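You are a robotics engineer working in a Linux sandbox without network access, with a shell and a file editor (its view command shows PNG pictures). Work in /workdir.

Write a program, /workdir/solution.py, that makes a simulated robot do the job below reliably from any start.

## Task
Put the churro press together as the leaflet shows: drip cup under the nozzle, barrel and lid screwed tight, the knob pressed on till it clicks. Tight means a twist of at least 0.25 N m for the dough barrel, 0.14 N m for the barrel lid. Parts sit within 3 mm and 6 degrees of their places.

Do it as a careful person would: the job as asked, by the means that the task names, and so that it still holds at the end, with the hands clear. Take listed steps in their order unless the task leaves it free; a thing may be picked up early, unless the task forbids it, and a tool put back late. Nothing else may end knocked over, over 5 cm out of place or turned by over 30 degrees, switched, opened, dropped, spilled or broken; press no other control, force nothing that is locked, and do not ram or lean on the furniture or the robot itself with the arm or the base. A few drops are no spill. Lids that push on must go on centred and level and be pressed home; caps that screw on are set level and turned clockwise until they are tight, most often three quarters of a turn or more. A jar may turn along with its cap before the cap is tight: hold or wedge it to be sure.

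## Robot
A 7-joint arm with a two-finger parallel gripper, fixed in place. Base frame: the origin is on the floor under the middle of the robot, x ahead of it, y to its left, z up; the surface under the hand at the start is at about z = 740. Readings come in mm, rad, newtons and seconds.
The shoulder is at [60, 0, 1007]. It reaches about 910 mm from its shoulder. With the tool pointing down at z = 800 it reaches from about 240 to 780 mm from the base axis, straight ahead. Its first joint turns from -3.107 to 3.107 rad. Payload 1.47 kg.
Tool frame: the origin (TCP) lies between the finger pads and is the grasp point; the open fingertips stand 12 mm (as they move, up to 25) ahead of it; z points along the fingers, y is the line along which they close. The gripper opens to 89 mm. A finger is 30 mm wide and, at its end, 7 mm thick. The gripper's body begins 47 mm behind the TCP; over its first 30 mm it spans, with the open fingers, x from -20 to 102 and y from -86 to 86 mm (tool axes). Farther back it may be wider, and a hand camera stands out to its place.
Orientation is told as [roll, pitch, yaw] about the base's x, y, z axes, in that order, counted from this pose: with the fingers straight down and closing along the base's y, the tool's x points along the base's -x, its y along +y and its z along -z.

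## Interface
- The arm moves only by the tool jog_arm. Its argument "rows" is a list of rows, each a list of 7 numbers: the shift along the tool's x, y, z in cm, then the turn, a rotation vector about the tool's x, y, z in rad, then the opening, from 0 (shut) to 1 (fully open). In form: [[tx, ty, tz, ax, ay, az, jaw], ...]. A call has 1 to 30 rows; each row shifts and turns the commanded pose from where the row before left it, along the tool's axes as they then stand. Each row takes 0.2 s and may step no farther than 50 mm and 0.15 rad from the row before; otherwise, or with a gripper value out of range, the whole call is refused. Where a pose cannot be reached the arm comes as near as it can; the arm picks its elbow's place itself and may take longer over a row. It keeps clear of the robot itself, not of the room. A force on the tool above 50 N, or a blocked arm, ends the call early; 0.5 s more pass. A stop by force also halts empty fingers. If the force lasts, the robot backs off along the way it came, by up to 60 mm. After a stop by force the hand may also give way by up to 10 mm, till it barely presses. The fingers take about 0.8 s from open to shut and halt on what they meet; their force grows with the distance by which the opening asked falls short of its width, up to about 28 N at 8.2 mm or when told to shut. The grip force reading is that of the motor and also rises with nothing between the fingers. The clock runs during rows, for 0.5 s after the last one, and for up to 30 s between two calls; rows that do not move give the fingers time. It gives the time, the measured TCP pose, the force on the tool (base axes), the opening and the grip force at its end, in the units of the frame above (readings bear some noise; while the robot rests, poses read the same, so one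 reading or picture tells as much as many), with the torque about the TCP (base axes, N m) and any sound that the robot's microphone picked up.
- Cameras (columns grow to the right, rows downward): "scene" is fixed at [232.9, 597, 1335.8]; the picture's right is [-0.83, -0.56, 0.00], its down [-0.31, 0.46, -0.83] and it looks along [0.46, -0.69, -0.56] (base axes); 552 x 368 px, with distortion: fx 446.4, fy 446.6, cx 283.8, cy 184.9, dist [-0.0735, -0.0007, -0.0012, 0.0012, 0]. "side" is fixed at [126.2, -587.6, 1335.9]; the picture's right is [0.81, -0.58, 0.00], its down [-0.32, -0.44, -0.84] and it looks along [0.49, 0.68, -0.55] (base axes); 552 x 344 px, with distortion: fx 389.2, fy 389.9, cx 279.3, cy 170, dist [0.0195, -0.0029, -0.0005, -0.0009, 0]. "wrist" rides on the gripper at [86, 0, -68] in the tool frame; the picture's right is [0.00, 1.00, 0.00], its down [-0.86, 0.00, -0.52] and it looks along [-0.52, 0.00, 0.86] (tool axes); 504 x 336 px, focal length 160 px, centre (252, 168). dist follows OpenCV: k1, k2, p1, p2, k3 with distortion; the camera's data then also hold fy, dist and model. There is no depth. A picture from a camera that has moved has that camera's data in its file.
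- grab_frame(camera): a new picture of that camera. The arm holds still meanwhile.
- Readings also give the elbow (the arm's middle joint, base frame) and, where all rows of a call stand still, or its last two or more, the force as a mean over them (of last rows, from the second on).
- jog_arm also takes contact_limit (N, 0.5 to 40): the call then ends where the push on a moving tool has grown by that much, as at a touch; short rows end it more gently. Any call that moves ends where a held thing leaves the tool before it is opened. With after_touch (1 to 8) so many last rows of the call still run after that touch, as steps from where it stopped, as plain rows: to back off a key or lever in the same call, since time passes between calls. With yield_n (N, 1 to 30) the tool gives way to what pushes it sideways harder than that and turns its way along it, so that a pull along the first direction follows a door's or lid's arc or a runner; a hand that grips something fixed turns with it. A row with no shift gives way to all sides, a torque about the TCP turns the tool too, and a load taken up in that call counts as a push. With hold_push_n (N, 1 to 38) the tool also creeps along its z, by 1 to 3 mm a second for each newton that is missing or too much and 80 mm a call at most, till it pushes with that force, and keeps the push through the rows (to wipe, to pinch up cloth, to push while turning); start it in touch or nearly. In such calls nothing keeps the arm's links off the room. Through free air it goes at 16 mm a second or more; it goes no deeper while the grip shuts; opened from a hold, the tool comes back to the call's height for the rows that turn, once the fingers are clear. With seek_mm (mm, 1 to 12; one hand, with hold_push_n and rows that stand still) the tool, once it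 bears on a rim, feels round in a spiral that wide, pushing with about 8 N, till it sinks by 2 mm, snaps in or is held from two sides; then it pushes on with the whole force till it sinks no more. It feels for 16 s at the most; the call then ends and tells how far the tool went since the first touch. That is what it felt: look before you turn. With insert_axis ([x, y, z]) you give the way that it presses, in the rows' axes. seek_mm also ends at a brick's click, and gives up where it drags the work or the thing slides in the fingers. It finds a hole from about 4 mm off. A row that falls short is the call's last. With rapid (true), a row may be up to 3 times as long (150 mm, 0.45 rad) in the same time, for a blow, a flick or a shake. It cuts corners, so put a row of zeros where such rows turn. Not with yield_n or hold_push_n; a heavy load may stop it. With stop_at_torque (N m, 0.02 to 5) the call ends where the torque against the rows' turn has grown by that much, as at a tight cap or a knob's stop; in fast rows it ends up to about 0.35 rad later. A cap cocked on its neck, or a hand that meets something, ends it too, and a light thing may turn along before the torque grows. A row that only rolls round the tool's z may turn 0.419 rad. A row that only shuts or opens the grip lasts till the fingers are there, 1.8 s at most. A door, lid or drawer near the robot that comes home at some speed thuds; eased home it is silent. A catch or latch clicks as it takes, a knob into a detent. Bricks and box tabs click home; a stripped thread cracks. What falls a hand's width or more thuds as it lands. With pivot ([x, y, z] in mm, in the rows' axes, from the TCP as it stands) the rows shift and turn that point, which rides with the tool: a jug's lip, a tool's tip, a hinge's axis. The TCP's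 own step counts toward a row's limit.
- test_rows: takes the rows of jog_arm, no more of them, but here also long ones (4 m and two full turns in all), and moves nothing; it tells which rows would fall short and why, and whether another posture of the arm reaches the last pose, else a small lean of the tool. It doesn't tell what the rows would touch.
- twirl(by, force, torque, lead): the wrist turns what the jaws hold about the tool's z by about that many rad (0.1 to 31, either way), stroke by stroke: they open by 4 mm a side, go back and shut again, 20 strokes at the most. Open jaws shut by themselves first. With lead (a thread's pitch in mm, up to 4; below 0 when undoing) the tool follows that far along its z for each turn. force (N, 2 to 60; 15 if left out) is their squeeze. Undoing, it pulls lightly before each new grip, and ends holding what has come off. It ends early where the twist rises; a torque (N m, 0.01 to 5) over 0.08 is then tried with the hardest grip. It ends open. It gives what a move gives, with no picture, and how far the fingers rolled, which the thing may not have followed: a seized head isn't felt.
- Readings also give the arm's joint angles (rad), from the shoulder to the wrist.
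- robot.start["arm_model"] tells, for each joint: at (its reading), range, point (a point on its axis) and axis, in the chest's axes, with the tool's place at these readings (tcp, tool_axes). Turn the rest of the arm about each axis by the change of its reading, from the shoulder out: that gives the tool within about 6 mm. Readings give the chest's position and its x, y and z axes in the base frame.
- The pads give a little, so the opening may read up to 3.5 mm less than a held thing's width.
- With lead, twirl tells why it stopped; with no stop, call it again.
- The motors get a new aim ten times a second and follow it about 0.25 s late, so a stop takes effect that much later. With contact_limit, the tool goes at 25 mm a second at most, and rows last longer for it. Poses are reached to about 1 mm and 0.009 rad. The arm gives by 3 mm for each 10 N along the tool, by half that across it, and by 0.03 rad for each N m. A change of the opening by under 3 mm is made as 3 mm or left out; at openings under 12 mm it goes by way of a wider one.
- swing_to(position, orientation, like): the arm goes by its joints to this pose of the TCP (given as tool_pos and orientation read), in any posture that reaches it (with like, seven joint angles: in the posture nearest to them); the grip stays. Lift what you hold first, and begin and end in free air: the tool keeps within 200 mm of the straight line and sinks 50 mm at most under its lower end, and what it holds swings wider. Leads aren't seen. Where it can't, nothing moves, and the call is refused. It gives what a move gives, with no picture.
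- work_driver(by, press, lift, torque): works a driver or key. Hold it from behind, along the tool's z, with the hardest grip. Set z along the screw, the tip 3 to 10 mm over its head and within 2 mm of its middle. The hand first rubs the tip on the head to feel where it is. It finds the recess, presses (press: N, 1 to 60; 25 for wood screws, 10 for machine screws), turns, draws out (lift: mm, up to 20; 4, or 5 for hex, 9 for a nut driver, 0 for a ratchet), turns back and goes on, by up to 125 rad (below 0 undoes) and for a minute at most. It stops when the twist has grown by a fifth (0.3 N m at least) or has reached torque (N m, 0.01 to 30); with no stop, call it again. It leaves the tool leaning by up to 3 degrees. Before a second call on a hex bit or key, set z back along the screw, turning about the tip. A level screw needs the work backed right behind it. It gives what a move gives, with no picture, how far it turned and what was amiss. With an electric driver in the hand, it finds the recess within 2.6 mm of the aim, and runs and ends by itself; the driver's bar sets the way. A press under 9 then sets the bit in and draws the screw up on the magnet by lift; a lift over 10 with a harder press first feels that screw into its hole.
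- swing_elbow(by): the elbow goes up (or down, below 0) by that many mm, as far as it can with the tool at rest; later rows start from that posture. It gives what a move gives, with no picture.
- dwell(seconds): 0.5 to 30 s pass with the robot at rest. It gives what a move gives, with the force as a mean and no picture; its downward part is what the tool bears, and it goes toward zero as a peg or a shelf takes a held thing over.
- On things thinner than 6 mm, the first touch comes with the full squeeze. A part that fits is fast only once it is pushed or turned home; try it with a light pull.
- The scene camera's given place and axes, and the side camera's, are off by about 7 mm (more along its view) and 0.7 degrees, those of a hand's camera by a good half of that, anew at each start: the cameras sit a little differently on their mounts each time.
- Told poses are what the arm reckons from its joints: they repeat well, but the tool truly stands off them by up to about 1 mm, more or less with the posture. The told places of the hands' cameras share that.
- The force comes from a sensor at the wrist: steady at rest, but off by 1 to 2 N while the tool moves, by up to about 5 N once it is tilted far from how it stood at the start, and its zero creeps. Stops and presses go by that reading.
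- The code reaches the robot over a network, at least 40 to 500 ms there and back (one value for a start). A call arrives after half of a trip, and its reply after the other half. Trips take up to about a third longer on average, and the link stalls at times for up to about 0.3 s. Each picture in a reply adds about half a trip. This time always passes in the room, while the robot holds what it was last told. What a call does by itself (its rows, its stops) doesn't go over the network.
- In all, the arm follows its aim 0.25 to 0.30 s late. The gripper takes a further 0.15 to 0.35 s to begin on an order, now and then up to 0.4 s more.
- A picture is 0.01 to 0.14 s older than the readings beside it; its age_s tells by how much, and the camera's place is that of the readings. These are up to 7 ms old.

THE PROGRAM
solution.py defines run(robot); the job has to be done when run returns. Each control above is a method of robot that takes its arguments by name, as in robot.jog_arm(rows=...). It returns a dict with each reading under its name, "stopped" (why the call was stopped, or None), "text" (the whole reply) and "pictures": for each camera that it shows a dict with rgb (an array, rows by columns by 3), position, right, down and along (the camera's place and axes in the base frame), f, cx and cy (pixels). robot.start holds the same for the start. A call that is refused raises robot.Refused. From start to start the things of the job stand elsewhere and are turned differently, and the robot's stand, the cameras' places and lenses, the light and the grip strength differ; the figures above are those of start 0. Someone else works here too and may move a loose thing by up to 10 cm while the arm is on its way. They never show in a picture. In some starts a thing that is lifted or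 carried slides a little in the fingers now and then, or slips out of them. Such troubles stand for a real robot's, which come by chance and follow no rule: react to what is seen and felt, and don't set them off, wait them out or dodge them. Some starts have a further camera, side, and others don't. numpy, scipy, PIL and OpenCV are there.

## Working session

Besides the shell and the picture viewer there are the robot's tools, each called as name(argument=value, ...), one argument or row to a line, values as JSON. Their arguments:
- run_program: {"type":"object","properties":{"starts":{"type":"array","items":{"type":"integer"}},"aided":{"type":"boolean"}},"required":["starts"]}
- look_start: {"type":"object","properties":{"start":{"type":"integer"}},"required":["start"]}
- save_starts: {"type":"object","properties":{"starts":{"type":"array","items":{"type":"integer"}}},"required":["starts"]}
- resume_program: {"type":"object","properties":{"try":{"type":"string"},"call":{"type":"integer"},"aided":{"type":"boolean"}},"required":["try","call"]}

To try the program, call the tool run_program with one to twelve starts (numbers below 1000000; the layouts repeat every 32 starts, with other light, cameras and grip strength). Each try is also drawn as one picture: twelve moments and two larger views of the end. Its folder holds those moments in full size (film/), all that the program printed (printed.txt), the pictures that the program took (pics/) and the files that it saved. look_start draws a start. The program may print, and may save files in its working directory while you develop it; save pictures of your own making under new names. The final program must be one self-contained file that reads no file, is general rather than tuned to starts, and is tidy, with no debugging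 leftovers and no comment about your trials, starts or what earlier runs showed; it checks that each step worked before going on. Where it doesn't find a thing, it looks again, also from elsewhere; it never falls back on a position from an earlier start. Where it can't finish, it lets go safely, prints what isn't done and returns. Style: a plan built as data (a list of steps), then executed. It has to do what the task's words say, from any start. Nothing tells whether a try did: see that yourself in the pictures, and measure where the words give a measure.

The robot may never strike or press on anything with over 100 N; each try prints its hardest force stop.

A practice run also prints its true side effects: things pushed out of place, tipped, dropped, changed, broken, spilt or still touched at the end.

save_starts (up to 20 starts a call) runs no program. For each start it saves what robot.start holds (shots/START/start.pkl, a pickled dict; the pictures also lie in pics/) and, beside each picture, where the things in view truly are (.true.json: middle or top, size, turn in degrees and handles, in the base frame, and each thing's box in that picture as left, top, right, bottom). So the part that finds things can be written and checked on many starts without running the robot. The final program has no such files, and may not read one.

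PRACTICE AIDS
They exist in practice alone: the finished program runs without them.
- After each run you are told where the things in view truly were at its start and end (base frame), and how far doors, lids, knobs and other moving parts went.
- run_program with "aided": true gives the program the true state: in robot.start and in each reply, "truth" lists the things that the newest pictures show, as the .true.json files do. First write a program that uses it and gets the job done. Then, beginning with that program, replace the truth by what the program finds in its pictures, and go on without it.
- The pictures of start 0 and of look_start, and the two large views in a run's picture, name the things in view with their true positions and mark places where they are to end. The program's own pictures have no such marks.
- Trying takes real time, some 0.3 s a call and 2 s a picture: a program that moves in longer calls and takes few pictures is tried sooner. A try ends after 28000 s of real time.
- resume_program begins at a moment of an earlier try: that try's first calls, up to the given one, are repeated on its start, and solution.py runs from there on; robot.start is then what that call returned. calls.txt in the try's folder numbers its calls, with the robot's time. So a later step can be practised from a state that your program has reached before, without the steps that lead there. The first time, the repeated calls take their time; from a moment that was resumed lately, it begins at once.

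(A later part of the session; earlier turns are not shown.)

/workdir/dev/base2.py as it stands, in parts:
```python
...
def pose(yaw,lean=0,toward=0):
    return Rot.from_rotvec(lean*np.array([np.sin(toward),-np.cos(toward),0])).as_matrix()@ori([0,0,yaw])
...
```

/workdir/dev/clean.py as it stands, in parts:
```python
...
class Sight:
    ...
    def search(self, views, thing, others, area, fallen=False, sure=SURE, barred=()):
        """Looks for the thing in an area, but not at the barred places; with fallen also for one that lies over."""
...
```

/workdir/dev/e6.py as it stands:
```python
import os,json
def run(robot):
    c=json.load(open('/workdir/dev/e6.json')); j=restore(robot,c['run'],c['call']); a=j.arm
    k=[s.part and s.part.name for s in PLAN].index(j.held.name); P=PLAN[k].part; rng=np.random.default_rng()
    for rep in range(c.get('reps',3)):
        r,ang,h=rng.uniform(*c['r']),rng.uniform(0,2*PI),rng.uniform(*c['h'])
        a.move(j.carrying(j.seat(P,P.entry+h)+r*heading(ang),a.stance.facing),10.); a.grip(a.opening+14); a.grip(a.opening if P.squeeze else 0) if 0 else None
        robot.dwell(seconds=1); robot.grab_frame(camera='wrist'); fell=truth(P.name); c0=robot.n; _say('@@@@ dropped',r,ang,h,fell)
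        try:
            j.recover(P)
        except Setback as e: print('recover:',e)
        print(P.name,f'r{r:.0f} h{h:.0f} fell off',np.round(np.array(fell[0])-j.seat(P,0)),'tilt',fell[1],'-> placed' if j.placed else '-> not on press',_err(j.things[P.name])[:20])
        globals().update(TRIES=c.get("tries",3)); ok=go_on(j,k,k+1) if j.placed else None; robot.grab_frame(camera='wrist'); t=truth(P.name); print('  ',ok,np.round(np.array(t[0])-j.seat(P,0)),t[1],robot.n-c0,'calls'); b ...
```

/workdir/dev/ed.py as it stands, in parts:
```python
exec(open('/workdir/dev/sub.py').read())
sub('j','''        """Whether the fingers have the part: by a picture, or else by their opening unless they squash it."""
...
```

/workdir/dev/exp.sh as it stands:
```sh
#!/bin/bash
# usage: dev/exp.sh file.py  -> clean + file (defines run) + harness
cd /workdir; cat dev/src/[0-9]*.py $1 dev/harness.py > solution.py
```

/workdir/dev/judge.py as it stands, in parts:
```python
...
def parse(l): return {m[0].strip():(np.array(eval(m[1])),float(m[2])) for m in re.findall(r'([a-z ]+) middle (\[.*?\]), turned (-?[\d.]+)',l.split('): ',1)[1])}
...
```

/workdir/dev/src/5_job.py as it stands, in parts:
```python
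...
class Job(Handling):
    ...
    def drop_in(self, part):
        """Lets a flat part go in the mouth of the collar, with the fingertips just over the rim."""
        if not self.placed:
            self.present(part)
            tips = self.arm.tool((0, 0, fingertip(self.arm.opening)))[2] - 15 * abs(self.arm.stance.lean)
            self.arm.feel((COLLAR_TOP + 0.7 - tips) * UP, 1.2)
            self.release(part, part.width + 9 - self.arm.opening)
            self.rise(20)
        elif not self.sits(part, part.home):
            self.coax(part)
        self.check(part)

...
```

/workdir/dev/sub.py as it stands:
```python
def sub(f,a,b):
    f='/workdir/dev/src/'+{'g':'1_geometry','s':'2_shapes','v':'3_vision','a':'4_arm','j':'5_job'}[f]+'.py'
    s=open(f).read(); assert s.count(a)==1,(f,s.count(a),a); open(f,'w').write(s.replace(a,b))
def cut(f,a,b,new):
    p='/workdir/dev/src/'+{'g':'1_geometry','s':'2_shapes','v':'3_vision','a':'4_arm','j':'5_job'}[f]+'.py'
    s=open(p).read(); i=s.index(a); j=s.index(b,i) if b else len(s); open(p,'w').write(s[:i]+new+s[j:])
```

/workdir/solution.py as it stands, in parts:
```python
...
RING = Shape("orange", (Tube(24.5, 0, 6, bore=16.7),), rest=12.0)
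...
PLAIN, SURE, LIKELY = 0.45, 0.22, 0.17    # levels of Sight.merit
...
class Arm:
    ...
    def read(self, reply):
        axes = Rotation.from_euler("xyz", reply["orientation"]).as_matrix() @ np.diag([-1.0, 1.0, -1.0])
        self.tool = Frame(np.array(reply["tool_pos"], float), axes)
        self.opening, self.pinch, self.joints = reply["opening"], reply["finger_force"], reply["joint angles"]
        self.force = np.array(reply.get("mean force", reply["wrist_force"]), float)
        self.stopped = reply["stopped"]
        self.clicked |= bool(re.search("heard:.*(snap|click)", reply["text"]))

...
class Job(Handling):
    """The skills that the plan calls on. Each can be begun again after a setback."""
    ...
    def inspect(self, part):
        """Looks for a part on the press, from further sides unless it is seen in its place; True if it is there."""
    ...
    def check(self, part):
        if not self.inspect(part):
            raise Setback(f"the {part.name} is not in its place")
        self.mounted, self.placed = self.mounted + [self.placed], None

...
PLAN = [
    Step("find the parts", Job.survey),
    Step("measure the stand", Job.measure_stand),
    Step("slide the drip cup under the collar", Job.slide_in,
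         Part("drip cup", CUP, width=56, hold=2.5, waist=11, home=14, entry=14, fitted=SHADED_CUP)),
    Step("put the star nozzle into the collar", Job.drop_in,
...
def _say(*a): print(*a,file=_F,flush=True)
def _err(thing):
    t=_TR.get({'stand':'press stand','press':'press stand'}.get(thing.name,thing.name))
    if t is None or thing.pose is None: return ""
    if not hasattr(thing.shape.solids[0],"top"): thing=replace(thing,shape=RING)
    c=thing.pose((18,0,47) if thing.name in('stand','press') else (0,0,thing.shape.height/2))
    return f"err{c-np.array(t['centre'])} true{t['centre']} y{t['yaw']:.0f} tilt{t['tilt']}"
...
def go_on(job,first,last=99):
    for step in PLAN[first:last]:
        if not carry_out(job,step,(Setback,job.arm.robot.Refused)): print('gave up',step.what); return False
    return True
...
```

```bash
cd /workdir; cat dev/src/4_arm.py; diff -r dev/src dev/src_060
```

```text
# ------------------------------------------------------------------ moving

SHOULDER = np.array([60.0, 0.0, 1007.0])
WRIST = np.array([0.0, 0.0, -247.0])    # in the tool frame
ARM_RADIUS = 52.0
WRIST_ROOM = 145.0      # how high the wrist has to stay over the table, as its housing may hang down
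ELBOW_UP = [0, 0, 0, 1.6, 0, 1.6, 0]    # joint angles
WIDE = 88.7     # the gripper's full opening
GIVE = 0.29     # mm that the arm gives, at the least, for each newton along the tool


class Setback(Exception):
    """Something did not go as planned; the step may be tried again."""


def azimuth(point):
    return np.arctan2(point[1] - SHOULDER[1], point[0] - SHOULDER[0])


@dataclass(frozen=True)
class Stance:
    """A pose of the tool, fingers down. The camera is on the side it is facing; lean swings the tips that way."""
    p: np.ndarray
    facing: float
    lean: float = 0.0

    @property
    def frame(self):
        return Frame(self.p, turn(self.facing * UP) @ turn((0, -self.lean, 0)) @ np.diag([1.0, -1.0, -1.0]))

    @staticmethod
    def putting(point, place, facing, lean=0.0):
        """The stance that puts a point of the tool frame at a place."""
        return Stance(place - Stance(np.zeros(3), facing, lean).frame(point), facing, lean)

    def moved(self, shift):
        return replace(self, p=self.p + shift)

    def toward(self, other, share):
        return Stance(self.p + share * (other.p - self.p), self.facing + share * (other.facing - self.facing),
                      self.lean + share * (other.lean - self.lean))

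    def path(self, other, spacing):
        """Stances on the straight way to another; no part of the hand goes much over spacing between them."""
        way = length(other.p - self.p) + 100 * np.hypot(other.facing - self.facing, other.lean - self.lean)
        count = int(way / spacing) + 1
        return [self.toward(other, (k + 1) / count) for k in range(count)]

    def arm_line(self):
        """Points along the middle of the wrist and the forearm, where these lie lowest."""
        wrist = self.frame(WRIST)
        toward = (SHOULDER - wrist) / length(SHOULDER - wrist)
        return np.array([self.frame((0, 0, -205)), *(wrist + way * toward for way in range(0, 300, 40))])

    def slack(self):
        """How much farther the arm could stretch."""
        x, y, z = self.frame.local(SHOULDER) - WRIST
        return 649 - np.hypot(z, np.hypot(x, y) - 76)

    def reachable(self):
        wrist = self.frame(WRIST)
        clear = length(wrist[:2]) > 280 and wrist[2] > TABLE + WRIST_ROOM
        return clear and self.slack() > 7 and abs(self.facing - azimuth(self.p)) < 2.3

    def drawn_in(self):
        """The nearest stance toward the robot that the arm can stretch to."""
        stance = self
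        while stance.slack() < 9 and stance.p[0] > 300:
            stance = stance.moved(-4 * heading(azimuth(self.p)))
        return stance


class Arm:
    """The robot's controls in terms of stances."""

    def __init__(self, robot):
        self.robot = robot
        self.clicked = False    # whether a click was heard since this was last cleared
        self.read(robot.start)
        self.jaw = min(self.opening, WIDE)
        self.rigs = [self.tool.inverse() @ camera_frame(robot.start["pictures"]["wrist"])]

    def read(self, reply):
        axes = Rotation.from_euler("xyz", reply["orientation"]).as_matrix() @ np.diag([-1.0, 1.0, -1.0])
        self.tool = Frame(np.array(reply["tool_pos"], float), axes)
        self.opening, self.pinch, self.joints = reply["opening"], reply["finger_force"], reply["joint angles"]
        self.force = np.array(reply.get("mean force", reply["wrist_force"]), float)
        self.stopped = reply["stopped"]
        self.clicked |= bool(re.search("heard:.*(snap|click)", reply["text"]))

    @property
    def stance(self):
        rough = azimuth(self.tool.p) - self.joints[4] - self.joints[6]
        facing = np.arctan2(self.tool.R[0, 1], -self.tool.R[1, 1])
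        return Stance(self.tool.p, rough + wrap(facing - rough), np.arcsin(self.tool.R[2, 0]))

    def look(self):
        """A view of the hand camera. Each one adds to what is known of that camera's told pose on the tool."""
        picture = self.robot.grab_frame(camera="wrist")["pictures"]["wrist"]
        self.rigs.append(self.tool.inverse() @ camera_frame(picture))
        axes = Rotation.from_matrix([rig.R for rig in self.rigs]).mean().as_matrix()
        view = View(picture, Frame(np.mean([rig.p for rig in self.rigs], 0), axes), self.opening)
        self.tool = view.tool
        return view

    def jog(self, steps, **options):
        """Runs steps (shift in mm and turn, both in the tool's axes) till they end or one is stopped."""
        rows = [[*(float(mm) / 10 for mm in step[:3]), *map(float, step[3:]), self.jaw / WIDE] for step in steps]
        for first in range(0, len(rows), 30):
            self.read(self.robot.jog_arm(rows=rows[first:first + 30], **options))
            if self.stopped:
                return

    def steps(self, goal, pace):
        start = self.stance
        swing = np.hypot(goal.facing - start.facing, goal.lean - start.lean)
        count = int(max(length(goal.p - start.p) / pace, swing / 0.12)) + 1
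        frames = [self.tool] + [start.toward(goal, (k + 1) / count).frame for k in range(count)]
        changes = [a.inverse() @ b for a, b in zip(frames, frames[1:])]
        return [np.r_[change.p, Rotation.from_matrix(change.R).as_rotvec()] for change in changes]

    def move(self, goal, pace=35.0):
        """Goes straight to a stance through free air."""
        for _ in range(3):
            self.jog(self.steps(goal, pace) + [np.zeros(6)])
            if self.stopped:
                raise Setback(f"the arm was stopped: {self.stopped}")
            if length(self.tool.p - goal.p) < 4:
                return
        raise Setback("the arm did not get where it was sent")

    def settle(self, goal, point=(0, 0, 0), within=0.8):
        """Trims the pose till a point of the tool frame is right over the place it has in the goal."""
        for _ in range(4):
            miss = goal.frame(point) - self.tool(point)
            askew = Rotation.from_matrix(self.tool.R.T @ goal.frame.R).as_rotvec()
            if length(miss[:2]) < within and abs(miss[2]) < 1 and length(askew) < 0.016:
                return
            askew *= 0.8 * (length(askew) > 0.013)
            gain = 0.6 if length(miss) < 1.5 else 1.0
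            self.jog([np.r_[gain * miss @ self.tool.R - np.cross(askew, point), askew], np.zeros(6)])
            if self.stopped:
                raise Setback(f"the arm was stopped: {self.stopped}")

    def feel(self, shift, pace=2.0, limit=4.0):
        """Shifts the tool slowly; True if it met something on the way."""
        count = int(length(shift) / pace) + 1
        self.jog([np.r_[shift @ self.tool.R / count, 0, 0, 0]] * count, contact_limit=limit)
        if self.stopped and "as much as was asked" not in self.stopped:
            raise Setback(f"the arm was stopped: {self.stopped}")
        return bool(self.stopped)

    def press(self, force, rows=5, **options):
        """Pushes straight down."""
        self.jog([np.zeros(6)] * rows, hold_push_n=force, insert_axis=(-UP @ self.tool.R).tolist(), **options)

    def press_till_click(self, limit):
        """Pushes down harder and harder, up to a limit, and eases off again."""
        down, depth = np.r_[-UP @ self.tool.R, 0, 0, 0], 0.0
        while not self.clicked and self.force[2] < limit - 3 and depth < 60:
            step = min(GIVE * (limit - self.force[2]), 6)
            self.jog([step / 2 * down] * 2 + [np.zeros(6)] * 2)
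            depth += step
            if self.stopped:
                return
        self.jog([-depth / 5 * down] * 5)

    def grip(self, opening):
        self.jaw = min(opening, WIDE)
        self.jog([np.zeros(6)])

    def tighten(self, torque, lead):
        """Turns what is between the fingers clockwise, stroke by stroke; True if the twist rose to the torque."""
        for _ in range(3):
            self.read(self.robot.twirl(by=16, force=25, torque=torque, lead=lead))
            self.jaw = min(self.opening, WIDE)
            if self.stopped:
                break
        return "torque" in (self.stopped or "")

    def wound_up(self):
        """Whether the joints have drifted toward the ends of their ranges."""
        return max(abs(self.joints[2]), abs(self.joints[4])) > 1.1 or self.joints[5] < -0.3 or abs(self.joints[6]) > 2.8

    def unwind(self, goal):
        """Swings to a stance with the elbow up and the other joints near the middle of their ranges."""
        angles = Rotation.from_matrix(goal.frame.R @ np.diag([-1.0, 1.0, -1.0])).as_euler("xyz")
        self.read(self.robot.swing_to(position=goal.p.tolist(), orientation=angles.tolist(), like=ELBOW_UP))
diff -r dev/src/4_arm.py dev/src_060/4_arm.py
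88c88
<         self.opening, self.pinch, self.joints = reply["opening"], reply["finger_force"], reply["joint angles"]
---
>         self.opening, self.joints = reply["opening"], reply["joint angles"]
diff -r dev/src/5_job.py dev/src_060/5_job.py
20d19
<     tint: float = 0.0       # for a flat part that falls into the collar: the least of its colour that shows there
412c411
<         """Whether the fingers have the part: by their opening, or by a picture and their force if they squash it."""
---
>         """Whether the fingers have the part: by their opening, or by a picture if they squash it."""
414c413
<         return seen or self.arm.pinch > 0.7 if part.squeeze else self.spans(part)
---
>         return seen if part.squeeze else self.spans(part)
480,481c479,480
<         if not self.arm.feel((TABLE + 6 - bottom) * UP, 5.0, 8.0):
<             self.arm.feel(-10 * UP, 1.2, 3.0)
---
>         self.arm.move(self.arm.stance.moved((TABLE + 6 - bottom) * UP), 10.0)
>         self.arm.feel(-10 * UP, 1.2, 3.0)
689,692c688
<             seen = self.sight.confirm(views, thing, self.known(), freedom, shifts if side else shifts[:1],
<                                       PLAIN if part.shape is RING else sure)
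<             if part.tint and side < 0 and not (seen and self.sits(part, part.home)):
<                 seen = self.in_collar(part, views)
---
>             seen = self.sight.confirm(views, thing, self.known(), freedom, shifts if side else shifts[:1], sure)
702,712d697
<     def in_collar(self, part, views):
<         """Works out whether a flat part lies in the collar, aslant in its mouth or on its rim; False if in none."""
<         thing, mouth = self.things[part.name], self.seat(part, part.entry)
<         area, face = (mouth[:2] - 36, mouth[:2] + 36), Frame.upright(-part.shape.height * UP)
<         poses = [thing.pose, *self.sight.guesses(views, part.shape, mouth[2], area, 1, [self.stand])]
<         poses += [Frame(mouth + 3 * heading(angle) - 3 * UP, turn(tilt * heading(angle - PI / 2))) @ face
<                   for angle, tilt in product(np.arange(8) * PI / 4, (0.35, 0.7, 1.05))]
<         thing.shape = part.shape
<         self.sight.choose(views, thing, self.known(), poses, ANYHOW, (7, *WIDE_REACHES), 0.0)
<         return self.sight.tint(views, thing, self.known()) > part.tint
< 
970c955
<          Part("star nozzle", NOZZLE, width=49, hold=8, waist=15, home=60, entry=94, tint=0.06)),
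---
>          Part("star nozzle", NOZZLE, width=49, hold=8, waist=15, home=60, entry=94)),
972,973c957
<          Part("sealing ring", RING, width=49, hold=-0.7, waist=3, home=78, entry=94, squeeze=37.5, tint=0.3,
<               fitted=SUNK_RING)),
---
>          Part("sealing ring", RING, width=49, hold=-0.7, waist=3, home=78, entry=94, squeeze=37.5, fitted=SUNK_RING)),
```

```bash
cd /workdir; python - <<'E'
exec(open('dev/sub.py').read())
sub('j',"PLAIN if part.shape is RING else sure)","PLAIN if part.tint else sure)")
E
cat > dev/e8.py <<'E'
def run(robot):
    j=Job(robot,[s.part for s in PLAN if s.part]); _say('@@@@')
    if not go_on(j,0,4): return
    for k in (3,4):
        P=PLAN[k].part
        if k==4 and not go_on(j,4,5): return
        j.mounted=j.mounted[:-1]; keep=PLAIN; globals()['PLAIN']=2.0
        try: ok=j.inspect(P)
        finally: globals()['PLAIN']=keep
        t=j.things[P.name]
        print(P.name,'forced in_collar',ok,_err(t)[:24],t.pose and round(np.degrees(t.pose.tilt),1))
        if not ok: j.check(P)
        else: j.mounted,j.placed=j.mounted+[j.placed],None
E
dev/exp.sh dev/e8.py; python -c "import ast;ast.parse(open('solution.py').read())"
```

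```text
(no output)
```

run_program(
  starts=[200,203,206,209,212,215,218,221],
  aided=true,
)

```text
start 200: the program ran to its end; ended at 212 s after 110 calls; force stops 0; side effects: none; picture: runs/068_start200/film.png
truly, at the start (base frame, mm): press stand middle [635.0, -80.0, 787.0], turned -90.0 degrees; drip cup middle [570.0, -275.0, 753.0], turned -90.0 degrees; star nozzle middle [585.0, 205.0, 753.0], turned -90.0 degrees; sealing ring middle [585.0, 118.0, 755.0], turned -90.0 degrees; plunger middle [705.0, 115.0, 827.0], turned -90.0 degrees; cross handle middle [660.0, -320.0, 753.0], turned -90.0 degrees; dough barrel middle [705.0, 200.0, 799.0], turned -90.0 degrees; barrel lid middle [570.0, -362.0, 753.0], turned -90.0 degrees; top knob middle [727.0, -320.0, 756.0], turned -90.0 degrees
truly, at the end (base frame, mm): press stand middle [635.0, -80.0, 787.0], turned -90.0 degrees; drip cup middle [653.0, -80.0, 763.0], turned -125.0 degrees; star nozzle middle [654.0, -81.0, 809.0], turned 179.0 degrees; sealing ring middle [654.0, -80.0, 821.0], turned 172.0 degrees; plunger middle [705.0, 115.0, 827.0], turned -90.0 degrees; cross handle middle [660.0, -320.0, 753.0], turned -90.0 degrees; dough barrel middle [705.0, 200.0, 799.0], turned -90.0 degrees; barrel lid middle [570.0, -362.0, 753.0], turned -90.0 degrees; top knob middle [727.0, -320.0, 756.0], turned -90.0 degrees; grey parts tray middle [645.0, 160.0, 746.0], turned -90.0 degrees; churro press leaflet middle [900.0, -70.0, 873.0], turned -92.0 degrees; grey spares tray middle [645.0, -320.0, 746.0], turned -90.0 degrees
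star nozzle forced in_collar True err[-0.  -0.1  0. ] true 0.0
sealing ring forced in_collar True err[0.8 0.1 0. ] true[65 0.0
calls 110 pics 31 cpu 42

start 203: the program ran to its end; ended at 204 s after 109 calls; force stops 1, the hardest at 50 N; side effects: none; picture: runs/068_start203/film.png
truly, at the start (base frame, mm): press stand middle [684.0, -46.0, 787.0], turned -122.0 degrees; drip cup middle [570.0, -225.0, 753.0], turned -90.0 degrees; star nozzle middle [585.0, 255.0, 753.0], turned -90.0 degrees; sealing ring middle [585.0, 168.0, 755.0], turned -90.0 degrees; plunger middle [705.0, 165.0, 827.0], turned -90.0 degrees; cross handle middle [660.0, -270.0, 753.0], turned -90.0 degrees; dough barrel middle [705.0, 250.0, 799.0], turned -90.0 degrees; barrel lid middle [570.0, -312.0, 753.0], turned -90.0 degrees; top knob middle [727.0, -270.0, 756.0], turned -90.0 degrees
truly, at the end (base frame, mm): press stand middle [684.0, -46.0, 787.0], turned -122.0 degrees; drip cup middle [698.0, -56.0, 763.0], turned -156.0 degrees; star nozzle middle [700.0, -56.0, 809.0], turned 166.0 degrees; sealing ring middle [700.0, -57.0, 821.0], turned 173.0 degrees; plunger middle [705.0, 165.0, 827.0], turned -90.0 degrees; cross handle middle [660.0, -270.0, 753.0], turned -90.0 degrees; dough barrel middle [705.0, 250.0, 799.0], turned -90.0 degrees; barrel lid middle [570.0, -312.0, 753.0], turned -90.0 degrees; top knob middle [727.0, -270.0, 756.0], turned -90.0 degrees; churro press leaflet middle [911.0, -71.0, 873.0], turned -91.0 degrees; grey parts tray middle [645.0, 210.0, 746.0], turned -90.0 degrees; grey spares tray middle [645.0, -270.0, 746.0], turned -90.0 degrees
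star nozzle forced in_collar True err[-0.9  0.3  0. ] true 0.0
sealing ring forced in_collar True err[-0.3  0.   0. ] true 0.0
calls 109 pics 31 cpu 42

start 206: the program ran to its end; ended at 203 s after 107 calls; force stops 0; side effects: none; picture: runs/068_start206/film.png
truly, at the start (base frame, mm): press stand middle [685.0, -71.0, 787.0], turned 169.0 degrees; drip cup middle [572.0, -231.0, 753.0], turned -92.0 degrees; star nozzle middle [589.0, 251.0, 753.0], turned -90.0 degrees; sealing ring middle [589.0, 164.0, 755.0], turned -90.0 degrees; plunger middle [709.0, 161.0, 827.0], turned -90.0 degrees; cross handle middle [661.0, -279.0, 753.0], turned -92.0 degrees; dough barrel middle [709.0, 246.0, 799.0], turned -90.0 degrees; barrel lid middle [569.0, -318.0, 753.0], turned -92.0 degrees; top knob middle [728.0, -281.0, 756.0], turned -92.0 degrees; grey parts tray middle [649.0, 206.0, 746.0], turned -90.0 degrees
truly, at the end (base frame, mm): press stand middle [685.0, -71.0, 787.0], turned 169.0 degrees; drip cup middle [683.0, -88.0, 763.0], turned 134.0 degrees; star nozzle middle [683.0, -89.0, 809.0], turned -156.0 degrees; sealing ring middle [682.0, -88.0, 821.0], turned 173.0 degrees; plunger middle [709.0, 161.0, 827.0], turned -90.0 degrees; cross handle middle [661.0, -279.0, 753.0], turned -92.0 degrees; dough barrel middle [709.0, 246.0, 799.0], turned -90.0 degrees; barrel lid middle [569.0, -318.0, 753.0], turned -92.0 degrees; top knob middle [728.0, -281.0, 756.0], turned -92.0 degrees; churro press leaflet middle [903.0, -27.0, 873.0], turned -92.0 degrees; grey spares tray middle [646.0, -279.0, 746.0], turned -92.0 degrees; grey parts tray middle [649.0, 206.0, 746.0], turned -90.0 degrees
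star nozzle forced in_collar True err[-0.4  1.   0. ] true 0.0
sealing ring forced in_collar True err[ 0.9 -0.3  0. ] true 0.0
calls 107 pics 31 cpu 41

start 209: the program ran to its end; ended at 195 s after 110 calls; force stops 0; side effects: none; picture: runs/068_start209/film.png
truly, at the start (base frame, mm): press stand middle [675.0, 16.0, 787.0], turned -19.0 degrees; drip cup middle [570.0, -175.0, 753.0], turned -90.0 degrees; star nozzle middle [585.0, 305.0, 753.0], turned -90.0 degrees; sealing ring middle [585.0, 218.0, 755.0], turned -90.0 degrees; plunger middle [705.0, 215.0, 827.0], turned -90.0 degrees; cross handle middle [660.0, -220.0, 753.0], turned -90.0 degrees; dough barrel middle [705.0, 300.0, 799.0], turned -90.0 degrees; barrel lid middle [570.0, -262.0, 753.0], turned -90.0 degrees; top knob middle [727.0, -220.0, 756.0], turned -90.0 degrees
truly, at the end (base frame, mm): press stand middle [675.0, 16.0, 787.0], turned -19.0 degrees; drip cup middle [682.0, 33.0, 763.0], turned 35.0 degrees; star nozzle middle [681.0, 32.0, 809.0], turned -168.0 degrees; sealing ring middle [681.0, 32.0, 821.0], turned -177.0 degrees; plunger middle [705.0, 215.0, 827.0], turned -90.0 degrees; cross handle middle [660.0, -220.0, 753.0], turned -90.0 degrees; dough barrel middle [705.0, 300.0, 799.0], turned -90.0 degrees; barrel lid middle [570.0, -262.0, 753.0], turned -90.0 degrees; top knob middle [727.0, -220.0, 756.0], turned -90.0 degrees; grey parts tray middle [645.0, 260.0, 746.0], turned -90.0 degrees; churro press leaflet middle [907.0, 23.0, 873.0], turned -88.0 degrees; grey spares tray middle [645.0, -220.0, 746.0], turned -90.0 degrees
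star nozzle forced in_collar True err[ 0.5 -0.4  0. ] true 0.0
sealing ring forced in_collar True err[ 0.5 -0.2  0. ] true 0.0
calls 110 pics 32 cpu 43

start 212: the program ran to its end; ended at 185 s after 107 calls; force stops 0; side effects: none; picture: runs/068_start212/film.png
truly, at the start (base frame, mm): press stand middle [684.0, 75.0, 787.0], turned -72.0 degrees; drip cup middle [573.0, -133.0, 753.0], turned -91.0 degrees; star nozzle middle [585.0, 348.0, 753.0], turned -89.0 degrees; sealing ring middle [587.0, 261.0, 755.0], turned -89.0 degrees; plunger middle [707.0, 261.0, 827.0], turned -89.0 degrees; cross handle middle [662.0, -179.0, 753.0], turned -91.0 degrees; dough barrel middle [705.0, 346.0, 799.0], turned -89.0 degrees; barrel lid middle [572.0, -220.0, 753.0], turned -91.0 degrees; top knob middle [729.0, -180.0, 756.0], turned -91.0 degrees; grey parts tray middle [646.0, 304.0, 746.0], turned -89.0 degrees
truly, at the end (base frame, mm): press stand middle [684.0, 75.0, 787.0], turned -72.0 degrees; drip cup middle [700.0, 80.0, 763.0], turned -104.0 degrees; star nozzle middle [699.0, 80.0, 809.0], turned -165.0 degrees; sealing ring middle [700.0, 81.0, 821.0], turned -174.0 degrees; plunger middle [707.0, 261.0, 827.0], turned -89.0 degrees; cross handle middle [662.0, -179.0, 753.0], turned -91.0 degrees; dough barrel middle [705.0, 346.0, 799.0], turned -89.0 degrees; barrel lid middle [572.0, -220.0, 753.0], turned -91.0 degrees; top knob middle [729.0, -180.0, 756.0], turned -91.0 degrees; churro press leaflet middle [914.0, 123.0, 873.0], turned -92.0 degrees; grey parts tray middle [646.0, 304.0, 746.0], turned -89.0 degrees; grey spares tray middle [647.0, -179.0, 746.0], turned -91.0 degrees
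star nozzle forced in_collar True err[-0.2  0.7  0. ] true 0.0
sealing ring forced in_collar True err[0.  1.2 0. ] true[70 0.0
calls 107 pics 31 cpu 42

start 215: the program ran to its end; ended at 213 s after 118 calls; force stops 0; side effects: none; picture: runs/068_start215/film.png
truly, at the start (base frame, mm): press stand middle [712.0, 10.0, 787.0], turned 98.0 degrees; drip cup middle [570.0, -175.0, 753.0], turned -90.0 degrees; star nozzle middle [585.0, 305.0, 753.0], turned -90.0 degrees; sealing ring middle [585.0, 218.0, 755.0], turned -90.0 degrees; plunger middle [705.0, 215.0, 827.0], turned -90.0 degrees; cross handle middle [660.0, -220.0, 753.0], turned -90.0 degrees; dough barrel middle [705.0, 300.0, 799.0], turned -90.0 degrees; barrel lid middle [570.0, -262.0, 753.0], turned -90.0 degrees; top knob middle [727.0, -220.0, 756.0], turned -90.0 degrees; grey parts tray middle [645.0, 260.0, 746.0], turned -90.0 degrees; grey spares tray middle [645.0, -220.0, 746.0], turned -90.0 degrees; churro press leaflet middle [909.0, -5.0, 873.0], turned -89.0 degrees
truly, at the end (base frame, mm): press stand middle [688.0, 9.0, 787.0], turned 98.0 degrees; drip cup middle [672.0, 6.0, 763.0], turned -26.0 degrees; star nozzle middle [671.0, 7.0, 809.0], turned -176.0 degrees; sealing ring middle [671.0, 6.0, 821.0], turned -180.0 degrees; plunger middle [705.0, 215.0, 827.0], turned -90.0 degrees; cross handle middle [660.0, -220.0, 753.0], turned -90.0 degrees; dough barrel middle [705.0, 300.0, 799.0], turned -90.0 degrees; barrel lid middle [570.0, -262.0, 753.0], turned -90.0 degrees; top knob middle [727.0, -220.0, 756.0], turned -90.0 degrees; churro press leaflet middle [909.0, -5.0, 873.0], turned -89.0 degrees; grey parts tray middle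 [645.0, 260.0, 746.0], turned -90.0 degrees; grey spares tray middle [645.0, -220.0, 746.0], turned -90.0 degrees
star nozzle forced in_collar True err[-0.1 -0.9  0. ] true 0.0
sealing ring forced in_collar True err[ 0.1 -1.3  0. ] true 0.0
calls 118 pics 35 cpu 42

start 218: the program ran to its end; ended at 243 s after 110 calls; force stops 0; side effects: none; picture: runs/068_start218/film.png
truly, at the start (base frame, mm): press stand middle [675.0, 102.0, 787.0], turned 17.0 degrees; drip cup middle [570.0, -125.0, 753.0], turned -90.0 degrees; star nozzle middle [572.0, 352.0, 753.0], turned -88.0 degrees; sealing ring middle [575.0, 265.0, 755.0], turned -88.0 degrees; plunger middle [695.0, 266.0, 827.0], turned -88.0 degrees; cross handle middle [660.0, -170.0, 753.0], turned -90.0 degrees; dough barrel middle [692.0, 351.0, 799.0], turned -88.0 degrees; barrel lid middle [570.0, -212.0, 753.0], turned -90.0 degrees; top knob middle [727.0, -170.0, 756.0], turned -90.0 degrees; grey spares tray middle [645.0, -170.0, 746.0], turned -90.0 degrees
truly, at the end (base frame, mm): press stand middle [675.0, 102.0, 787.0], turned 17.0 degrees; drip cup middle [669.0, 119.0, 763.0], turned 2.0 degrees; star nozzle middle [670.0, 118.0, 809.0], turned -146.0 degrees; sealing ring middle [671.0, 118.0, 821.0], turned -169.0 degrees; plunger middle [695.0, 266.0, 827.0], turned -88.0 degrees; cross handle middle [660.0, -170.0, 753.0], turned -90.0 degrees; dough barrel middle [692.0, 351.0, 799.0], turned -88.0 degrees; barrel lid middle [570.0, -212.0, 753.0], turned -90.0 degrees; top knob middle [727.0, -170.0, 756.0], turned -90.0 degrees; grey parts tray middle [634.0, 309.0, 746.0], turned -88.0 degrees; churro press leaflet middle [908.0, 55.0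, 873.0], turned -90.0 degrees; grey spares tray middle [645.0, -170.0, 746.0], turned -90.0 degrees
star nozzle forced in_collar True err[-0.5 -0.4  0. ] true 0.0
sealing ring forced in_collar True err[-0.1 -0.5  0. ] true 0.0
calls 110 pics 31 cpu 42

start 221: the program ran to its end; ended at 288 s after 141 calls; force stops 0; side effects: none; picture: runs/068_start221/film.png
truly, at the start (base frame, mm): press stand middle [700.0, -103.0, 787.0], turned -74.0 degrees; drip cup middle [570.0, -275.0, 753.0], turned -90.0 degrees; star nozzle middle [582.0, 204.0, 753.0], turned -87.0 degrees; sealing ring middle [586.0, 117.0, 755.0], turned -87.0 degrees; plunger middle [706.0, 120.0, 827.0], turned -87.0 degrees; cross handle middle [660.0, -320.0, 753.0], turned -90.0 degrees; dough barrel middle [702.0, 205.0, 799.0], turned -87.0 degrees; barrel lid middle [570.0, -362.0, 753.0], turned -90.0 degrees; top knob middle [727.0, -320.0, 756.0], turned -90.0 degrees
truly, at the end (base frame, mm): press stand middle [686.0, -102.0, 787.0], turned -73.0 degrees; drip cup middle [702.0, -97.0, 763.0], turned -15.0 degrees; star nozzle middle [703.0, -97.0, 809.0], turned -162.0 degrees; sealing ring middle [702.0, -97.0, 821.0], turned 170.0 degrees; plunger middle [706.0, 120.0, 827.0], turned -87.0 degrees; cross handle middle [660.0, -320.0, 753.0], turned -90.0 degrees; dough barrel middle [702.0, 205.0, 799.0], turned -87.0 degrees; barrel lid middle [570.0, -362.0, 753.0], turned -90.0 degrees; top knob middle [727.0, -320.0, 756.0], turned -90.0 degrees; churro press leaflet middle [905.0, -149.0, 873.0], turned -90.0 degrees; grey parts tray middle [644.0, 162.0, 746.0], turned -87.0 degrees; grey spares tray middle [645.0, -320.0, 746.0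], turned -90.0 degrees
star nozzle forced in_collar True err[-0.9 -0.2  0. ] true 0.0
sealing ring forced in_collar True err[ 0.1 -0.7  0. ] true 0.0
calls 141 pics 43 cpu 51
```

```bash
cd /workdir; grep -n -i -B12 -A10 "50 N\|SETBACK\|force on the tool went\|above" runs/068_start203/log.txt | cut -c1-330 | head -80; cat runs/068_start203/printed.txt
```

```text
104-#61 jog_16  t126.5 [678.2, -54.3, 890.5] [0.002, 0.009, 3.054] F[0.2, 0.4, -1.3] o48.3 g26.7  
105-#62 jog_2  t127.6 [677.3, -53.3, 890.8] [-0.003, 0.002, 3.054] F[0.1, 0.1, -1.4] o48.3 g26.9  
106-#63 PIC 16
107-     confirm star nozzle ok 0.65/0.74 0.65/0.74 0.24/0.64 0.24/0.60 0.07/0.50 0.45/0.91 [677.  -53.5 859.5] y-4.7 tilt0.3 d[ 0.4 -0.   0.5] err[ 0.1 -0.5  0.5] true[677.0, -53.0, 868.0] y167 tilt0
108-     confirm press ok 0.63/0.69 [699.  -56.1 740.7] y147.5 tilt0.0 d[ 0.3 -0.2  0.7] err[-0.2 -0.5  0.7] true[684.0, -46.0, 787.0] y-122 tilt0
109-#64 jog_4  t129.9 [698.9, -56.1, 872.2] [0.002, 0.014, 3.054] F[0.0, 0.1, -1.0] o48.3 g27.0  
110-#65 PIC 17
111-     confirm star nozzle ok 0.69/0.72 0.69/0.73 0.28/0.65 0.27/0.60 0.12/0.43 0.42/0.91 [699.7 -56.7 841.4] y-4.7 tilt0.6 d[ 0.9 -0.1  0.8] err[ 0.6 -0.7  0.4] true[699.0, -56.0, 850.0] y167 tilt1
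112-#66 jog_2  t131.7 [699.1, -54.8, 869.8] [0.002, 0.015, 3.054] F[0.1, 0.1, -1.3] o48.3 g26.6  
113-#67 jog_2  t132.9 [699.2, -56.4, 869.5] [0.002, 0.015, 3.054] F[0.1, 0.2, -1.4] o48.3 g27.1  
114-#68 jog_10 {'contact_limit': 4.0} t135.6 [699.6, -56.2, 857.7] [0.002, 0.015, 3.054] F[0.5, 0.0, -0.6] o48.3 g27.4  
115-== let_go 
116:#69 jog_1  t136.6 [698.9, -55.5, 858.0] [0.0, 0.014, 3.054] F[-0.64, -0.35, 2.33] o58.1 g0.0 stopped in row 1: the force on the tool passed its limit at 50 N (the readings are from after the stop); the commanded pose is now the measured one ['stops so far: 1, the hardest at 50 N']
117:#70 jog_3  t138.0 [699.2, -55.6, 877.4] [0.0, 0.014, 3.054] F[0.3, 0.1, 0.0] o57.5 g0.1  ['stops so far: 1, the hardest at 50 N']
118-== inspect star nozzle
119:#71 jog_2  t139.3 [663.2, -53.4, 876.4] [0.0, 0.002, 3.054] F[0.3, 0.1, 0.3] o88.7 g0.0  ['stops so far: 1, the hardest at 50 N']
120-#72 PIC 18
121-     confirm press ok 0.69/0.72 [699.2 -55.8 740.4] y147.6 tilt0.0 d[0.5 0.1 0.4] err[-0.  -0.2  0.4] true[684.0, -46.0, 787.0] y-122 tilt0
122-     confirm star nozzle ok 0.74/0.54 [699.8 -55.7 800.4] y-4.7 tilt0.2 d[0.6 0.1 0.4] err[-0.3  0.2  0.4] true[700.0, -56.0, 809.0] y166 tilt0
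123-== inspect star nozzle
124:#73 jog_2  t141.2 [664.6, -51.8, 876.0] [0.0, 0.0, 3.056] F[0.2, 0.3, 0.3] o88.7 g0.0  ['stops so far: 1, the hardest at 50 N']
125-#74 PIC 19
126-     confirm press ok 0.70/0.72 [699.1 -56.1 740.7] y147.6 tilt0.0 d[-0.1 -0.3  0.7] err[-0.1 -0.4  0.7] true[684.0, -46.0, 787.0] y-122 tilt0
127-     confirm star nozzle FAILED 0.76/0.56 [699.1 -56.1 800. ] y-4.7 tilt0.0 d[0. 0. 0.] err[-0.9 -0.1  0. ] true[700.0, -56.0, 809.0] y166 tilt0
128:#75 jog_11  t144.7 [683.4, -87.4, 876.1] [0.002, -0.002, -2.027] F[0.3, 0.4, 0.1] o88.7 g0.0  ['stops so far: 1, the hardest at 50 N']
129-#76 PIC 20
130-     confirm press ok 0.72/0.61 [698.7 -55.6 740.3] y147.5 tilt0.0 d[-0.4  0.5  0.3] err[-0.5  0.1  0.3] true[684.0, -46.0, 787.0] y-122 tilt0
131-     confirm star nozzle FAILED 0.58/0.51 0.70/0.51 0.49/0.38 0.56/0.39 0.38/0.37 0.20/0.29 [699.1 -56.1 800. ] y-4.7 tilt0.0 d[0. 0. 0.] err[-0.9 -0.1  0. ] true[700.0, -56.0, 809.0] y166 tilt0
132:#77 jog_22  t150.9 [689.9, -22.5, 876.2] [0.0, -0.002, 1.854] F[0.2, 0.1, 0.3] o88.7 g0.1  ['stops so far: 1, the hardest at 50 N']
133-#78 PIC 21
134-     confirm press ok 0.72/0.76 [699.  -56.1 740.5] y147.6 tilt0.0 d[-0.1 -0.   0.5] err[-0.2 -0.5  0.5] true[684.0, -46.0, 787.0] y-122 tilt0
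135-     confirm star nozzle FAILED 0.75/0.55 0.75/0.55 0.53/0.41 0.53/0.41 0.53/0.41 0.21/0.33 [699.1 -56.1 800. ] y-4.7 tilt0.0 d[0. 0. 0.] err[-0.9 -0.1  0. ] true[700.0, -56.0, 809.0] y166 tilt0
136-     in_collar True 0.74/0.55 gap -8.7 [699.3 -55.5 800.2] tilt1.2 err[-0.8  0.3  0.2] true[700.0, -56.0, 809.0] y166 tilt0
137-== present sealing ring
138-== pick sealing ring
139-== take sealing ring
140:#79 jog_3  t156.4 [690.1, -22.7, 950.5] [0.0, -0.004, 1.854] F[0.1, 0.2, 0.4] o88.7 g0.0  ['stops so far: 1, the hardest at 50 N']
141:#80 jog_25  t162.1 [585.3, 168.9, 950.9] [0.002, -0.002, -1.55] F[0.1, 0.2, 0.3] o88.7 g0.1  ['stops so far: 1, the hardest at 50 N']
142:#81 jog_2  t163.3 [584.8, 168.4, 944.3] [0.002, -0.002, -1.55] F[0.2, 0.2, 0.1] o70.7 g0.0  ['stops so far: 1, the hardest at 50 N']
143-#82 PIC 22
144-     confirm sealing ring ok 0.63/0.73 [584.3 168.  751.4] y-0.0 tilt0.0 d[-0.6 -0.2 -0.4] err[-0.7 -0.  -0.6] true[585.0, 168.0, 755.0] y-90 tilt0
145-     confirm dough barrel ok 0.76/0.60 [705.7 250.4 743.1] y-0.6 tilt0.0 d[ 0.6  0.4 -0.4] err[ 0.7  0.4 -0.9] true[705.0, 250.0, 799.0] y-90 tilt0
146-     confirm plunger ok 0.67/0.77 [704.8 165.3 743.7] y-0.0 tilt0.0 d[ 0.4 -0.2 -0.6] err[-0.2  0.3 -0.3] true[705.0, 165.0, 827.0] y-90 tilt0
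147:#83 jog_5  t165.7 [583.6, 167.8, 795.0] [-0.007, -0.002, -1.55] F[0.0, 0.3, 0.0] o70.7 g0.0  ['stops so far: 1, the hardest at 50 N']
148-#84 PIC 23
149-     confirm sealing ring ok 0.58/0.56 [584.7 167.5 751.1] y-0.0 tilt0.0 d[ 0.4 -0.5 -0.3] err[-0.3 -0.5 -0.9] true[585.0, 168.0, 755.0] y-90 tilt0
150:#85 jog_2  t167.4 [585.4, 167.6, 795.5] [-0.006, 0.0, -1.55] F[0.1, 0.3, 0.1] o70.7 g0.0  ['stops so far: 1, the hardest at 50 N']
151:#86 jog_2  t168.5 [584.5, 168.6, 795.4] [-0.006, 0.0, -1.55] F[0.2, 0.3, 0.1] o70.7 g0.0  ['stops so far: 1, the hardest at 50 N']
152:#87 jog_5 {'contact_limit': 5.0} t170.3 [584.9, 168.4, 775.2] [-0.006, 0.0, -1.55] F[0.1, 0.3, 0.4] o70.7 g0.0  ['stops so far: 1, the hardest at 50 N']
153:#88 jog_1  t172.1 [584.9, 168.4, 775.8] [-0.006, 0.0, -1.55] F[0.0, 0.12, 0.79] o36.4 g2.9  ['stops so far: 1, the hardest at 50 N']
154:#89 jog_4  t173.6 [584.1, 168.0, 800.0] [0.007, -0.002, -1.55] F[0.3, 0.2, -0.2] o36.4 g2.2  ['stops so far: 1, the hardest at 50 N']
155-#90 PIC 24
156-     confirm sealing ring ok 0.44/0.54 0.44/0.55 0.30/0.33 0.15/0.21 0.13/0.16 0.44/0.57 [583.8 170.  778. ] y91.2 tilt1.2 d[-0.2  2.2  2.1] err[-0.2  1.9  2. ] true[584.0, 168.0, 779.0] y-90 tilt1
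157:#91 jog_4  t176.0 [584.8, 168.8, 883.8] [0.0, 0.0, -1.55] F[0.2, 0.4, -0.2] o36.4 g2.3  ['stops so far: 1, the hardest at 50 N']
158:#92 jog_15  t179.8 [677.1, -55.2, 882.0] [-0.003, -0.004, 3.056] F[0.1, 0.4, 0.0] o36.4 g2.8  ['stops so far: 1, the hardest at 50 N']
159:#93 jog_2  t181.1 [677.5, -54.7, 882.9] [0.002, -0.002, 3.051] F[0.7, 0.3, 0.1] o36.4 g2.3  ['stops so far: 1, the hardest at 50 N']
160-#94 PIC 25
161-     confirm sealing ring ok 0.52/0.71 0.40/0.47 0.36/0.40 0.19/0.31 0.13/0.21 0.53/0.72 [677.9 -54.3 860.5] y-5.1 tilt1.8 d[0.5 0.  1.5] err[0.8 0.7 1.4] true[677.0, -55.0, 862.0] y174 tilt0
162-     confirm press ok 0.61/0.67 [699.4 -55.5 740.6] y147.6 tilt0.0 d[0.4 0.5 0.6] err[0.3 0.1 0.6] true[684.0, -46.0, 787.0] y-122 tilt0
163:#95 jog_4  t183.3 [700.1, -56.0, 864.3] [0.002, -0.012, 3.053] F[0.1, 0.2, 0.0] o36.0 g2.5  ['stops so far: 1, the hardest at 50 N']
164-#96 PIC 26
165-     confirm sealing ring ok 0.55/0.72 0.54/0.72 0.36/0.46 0.23/0.43 0.14/0.18 0.43/0.68 [700.1 -56.4 842.6] y-5.1 tilt1.6 d[ 1.8 -0.3  2. ] err[ 1.1 -0.4  1.6] true[699.0, -56.0, 844.0] y174 tilt1
166:#97 jog_2  t185.3 [701.1, -55.5, 861.3] [0.002, -0.012, 3.053] F[0.4, 0.2, 0.1] o36.4 g2.6  ['stops so far: 1, the hardest at 50 N']
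167:#98 jog_2  t186.5 [700.2, -56.2, 860.3] [0.002, -0.012, 3.053] F[0.4, 0.3, 0.0] o36.4 g2.4  ['stops so far: 1, the hardest at 50 N']
168:#99 jog_1 {'contact_limit': 4.0} t187.4 [700.2, -56.2, 859.3] [0.002, -0.012, 3.053] F[0.2, 0.3, 0.2] o36.4 g2.4  ['stops so far: 1, the hardest at 50 N']
169-== let_go 
170:#100 jog_1  t188.8 [700.1, -56.3, 859.3] [0.002, -0.012, 3.053] F[0.2, 0.26, 0.21] o58.1 g0.0  ['stops so far: 1, the hardest at 50 N']
171:#101 jog_3  t190.2 [700.6, -56.1, 879.9] [0.002, -0.012, 3.053] F[0.4, 0.3, -0.1] o58.1 g0.0  ['stops so far: 1, the hardest at 50 N']
172-== inspect sealing ring
173:#102 jog_2  t191.5 [663.5, -52.7, 876.0] [0.0, 0.002, 3.053] F[0.2, 0.2, 0.0] o88.7 g0.0  ['stops so far: 1, the hardest at 50 N']
174-#103 PIC 27
175-     confirm press ok 0.70/0.72 [699.2 -55.9 740.5] y147.6 tilt0.0 d[0.1 0.2 0.5] err[ 0.  -0.3  0.5] true[684.0, -46.0, 787.0] y-122 tilt0
176-     confirm sealing ring ok 0.81/0.66 [700.2 -56.7 819.4] y-5.0 tilt0.6 d[ 1.  -0.8  1.4] err[0.2 0.3 1.4] true[700.0, -57.0, 821.0] y173 tilt0
177-== inspect sealing ring
178:#104 jog_2  t193.4 [665.0, -53.0, 876.8] [0.0, 0.0, 3.053] F[0.3, 0.4, 0.1] o88.7 g0.1  ['stops so far: 1, the hardest at 50 N']
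179-#105 PIC 28
180-     confirm press ok 0.68/0.72 [698.9 -56.  740.5] y147.6 tilt0.0 d[-0.3 -0.1  0.5] err[-0.3 -0.3  0.5] true[684.0, -46.0, 787.0] y-122 tilt0
181-     confirm sealing ring FAILED 0.79/0.64 [698.9 -56.  818. ] y-5.0 tilt0.0 d[0. 0. 0.] err[-1.1  1.   0. ] true[700.0, -57.0, 821.0] y173 tilt0
182:#106 jog_12  t197.2 [684.1, -87.3, 874.8] [0.0, -0.003, -2.026] F[0.2, 0.1, -0.2] o88.7 g0.0  ['stops so far: 1, the hardest at 50 N']
183-#107 PIC 29
star nozzle forced in_collar True err[-0.9  0.3  0. ] true 0.0
sealing ring forced in_collar True err[-0.3  0.   0. ] true 0.0
calls 109 pics 31 cpu 42
```

```bash
cd /workdir; grep -l "passed its limit" runs/*/log.txt | wc -l; for f in $(grep -l "passed its limit" runs/*/log.txt); do echo $f $(grep -B3 "passed its limit" $f | grep "^==" | tail -1) $(grep "passed its limit" $f | head -1 | cut -c1-110) $(grep -o "hardest at [0-9]* N" $f | tail -1); done | tail -30; ls runs | wc -l; python - <<'E'
import glob,re,numpy as np
R=[]
for f in sorted(glob.glob('/workdir/runs/0[4-6]*/log.txt')):
    L=open(f).read().split('\n'); cur=None
    for i,l in enumerate(L):
        if l.startswith('== present'): cur=l[11:].strip()
        if l.startswith('== let_go') and cur in('star nozzle','sealing ring') and 'contact_limit' in L[i-1]:
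            m=re.search(r't[\d.]+ \[([^\]]*)\] \[([^\]]*)\] F\[([^\]]*)\] o([\d.]+)',L[i-1]); m2=re.search(r't[\d.]+ \[([^\]]*)\] \[([^\]]*)\] F\[([^\]]*)\] o([\d.]+)',L[i+1])
            if m and m2 and float(m[1].split(',')[2])>850:
                R.append((cur[:6]=='star n',float(m[1].split(',')[2]),float(m[3].split(',')[2]),float(m2[3].split(',')[2]),'as much' in L[i-1],float(m2[1].split(',')[2])))
R=np.array(R,float)
for k in (1,0):
    r=R[R[:,0]==k]; print(k,len(r),'z',np.quantile(r[:,1],[0,.1,.5,.9,1]),'Fz before',np.quantile(r[:,2],[0,.1,.5,.9,1]),'after',np.quantile(r[:,3],[0,.1,.5,.9,.97,1]),'touch',r[:,4].sum())
E
```

```text
1
runs/068_start203/log.txt == let_go #69 jog_1 t136.6 [698.9, -55.5, 858.0] [0.0, 0.014, 3.054] F[-0.64, -0.35, 2.33] o58.1 g0.0 stopped in row 1: hardest at 50 N
208
1 61 z [857.  857.1 857.8 858.2 862.4] Fz before [-2.  -1.6 -1.3 -0.8 15.8] after [-1.02  -0.63  -0.38   0.15   0.426  2.33 ] touch 1.0
0 61 z [858.3 858.7 859.2 859.8 860.4] Fz before [-0.8 -0.2  0.1  0.4  1.4] after [-0.84  -0.17   0.1    0.38   0.454  0.5  ] touch 0.0
```

```bash
cd /workdir; python - <<'E'
exec(open('dev/sub.py').read())
sub('j',"COLLAR_TOP + 0.7 - tips","COLLAR_TOP + 1.5 - tips")
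E
echo '{"run":"060_start606","call":63,"r":[12,16],"h":[4,8],"tries":2}' > dev/e6.json; dev/exp.sh dev/e6.py; awk 'length>120' dev/src/*.py | wc -l
```

```text
0
```

resume_program(
  try="060_start606",
  call=63,
  aided=true,
)

```text
start 606: the program ran to its end; ended at 231 s after 57 calls; force stops 0; side effects: none; picture: runs/069_start606/film.png
truly, at the start (base frame, mm): press stand middle [636.0, -30.0, 787.0], turned -90.0 degrees; drip cup middle [570.0, -225.0, 753.0], turned -90.0 degrees; star nozzle middle [572.0, 261.0, 753.0], turned -90.0 degrees; sealing ring middle [571.0, 174.0, 755.0], turned -90.0 degrees; plunger middle [691.0, 171.0, 827.0], turned -90.0 degrees; cross handle middle [660.0, -270.0, 753.0], turned -90.0 degrees; dough barrel middle [692.0, 256.0, 799.0], turned -90.0 degrees; barrel lid middle [570.0, -312.0, 753.0], turned -90.0 degrees; top knob middle [727.0, -270.0, 756.0], turned -90.0 degrees; grey parts tray middle [632.0, 216.0, 746.0], turned -90.0 degrees
truly, at the end (base frame, mm): press stand middle [635.0, -30.0, 787.0], turned -90.0 degrees; drip cup middle [653.0, -30.0, 763.0], turned -33.0 degrees; star nozzle middle [646.0, -30.0, 823.0], turned -178.0 degrees; sealing ring middle [571.0, 174.0, 755.0], turned -90.0 degrees; plunger middle [691.0, 171.0, 827.0], turned -90.0 degrees; cross handle middle [660.0, -270.0, 753.0], turned -90.0 degrees; dough barrel middle [692.0, 256.0, 799.0], turned -90.0 degrees; barrel lid middle [570.0, -312.0, 753.0], turned -90.0 degrees; top knob middle [727.0, -270.0, 756.0], turned -90.0 degrees; grey parts tray middle [632.0, 216.0, 746.0], turned -90.0 degrees; churro press leaflet middle [908.0, -58.0, 873.0], turned -93.0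 degrees; grey spares tray middle [645.0, -270.0, 746.0], turned -90.0 degrees
star nozzle r13 h7 fell off [-7.  0. 83.] tilt 49 -> placed err[-0.9 -0.1  0.7] 
While trying to put the star nozzle into the collar: the star nozzle is not in its place
While trying to put the star nozzle into the collar: the star nozzle is not in its place
gave up put the star nozzle into the collar
   False [-7.  0. 83.] 48 52 calls
calls 57 pics 16 cpu 17
```

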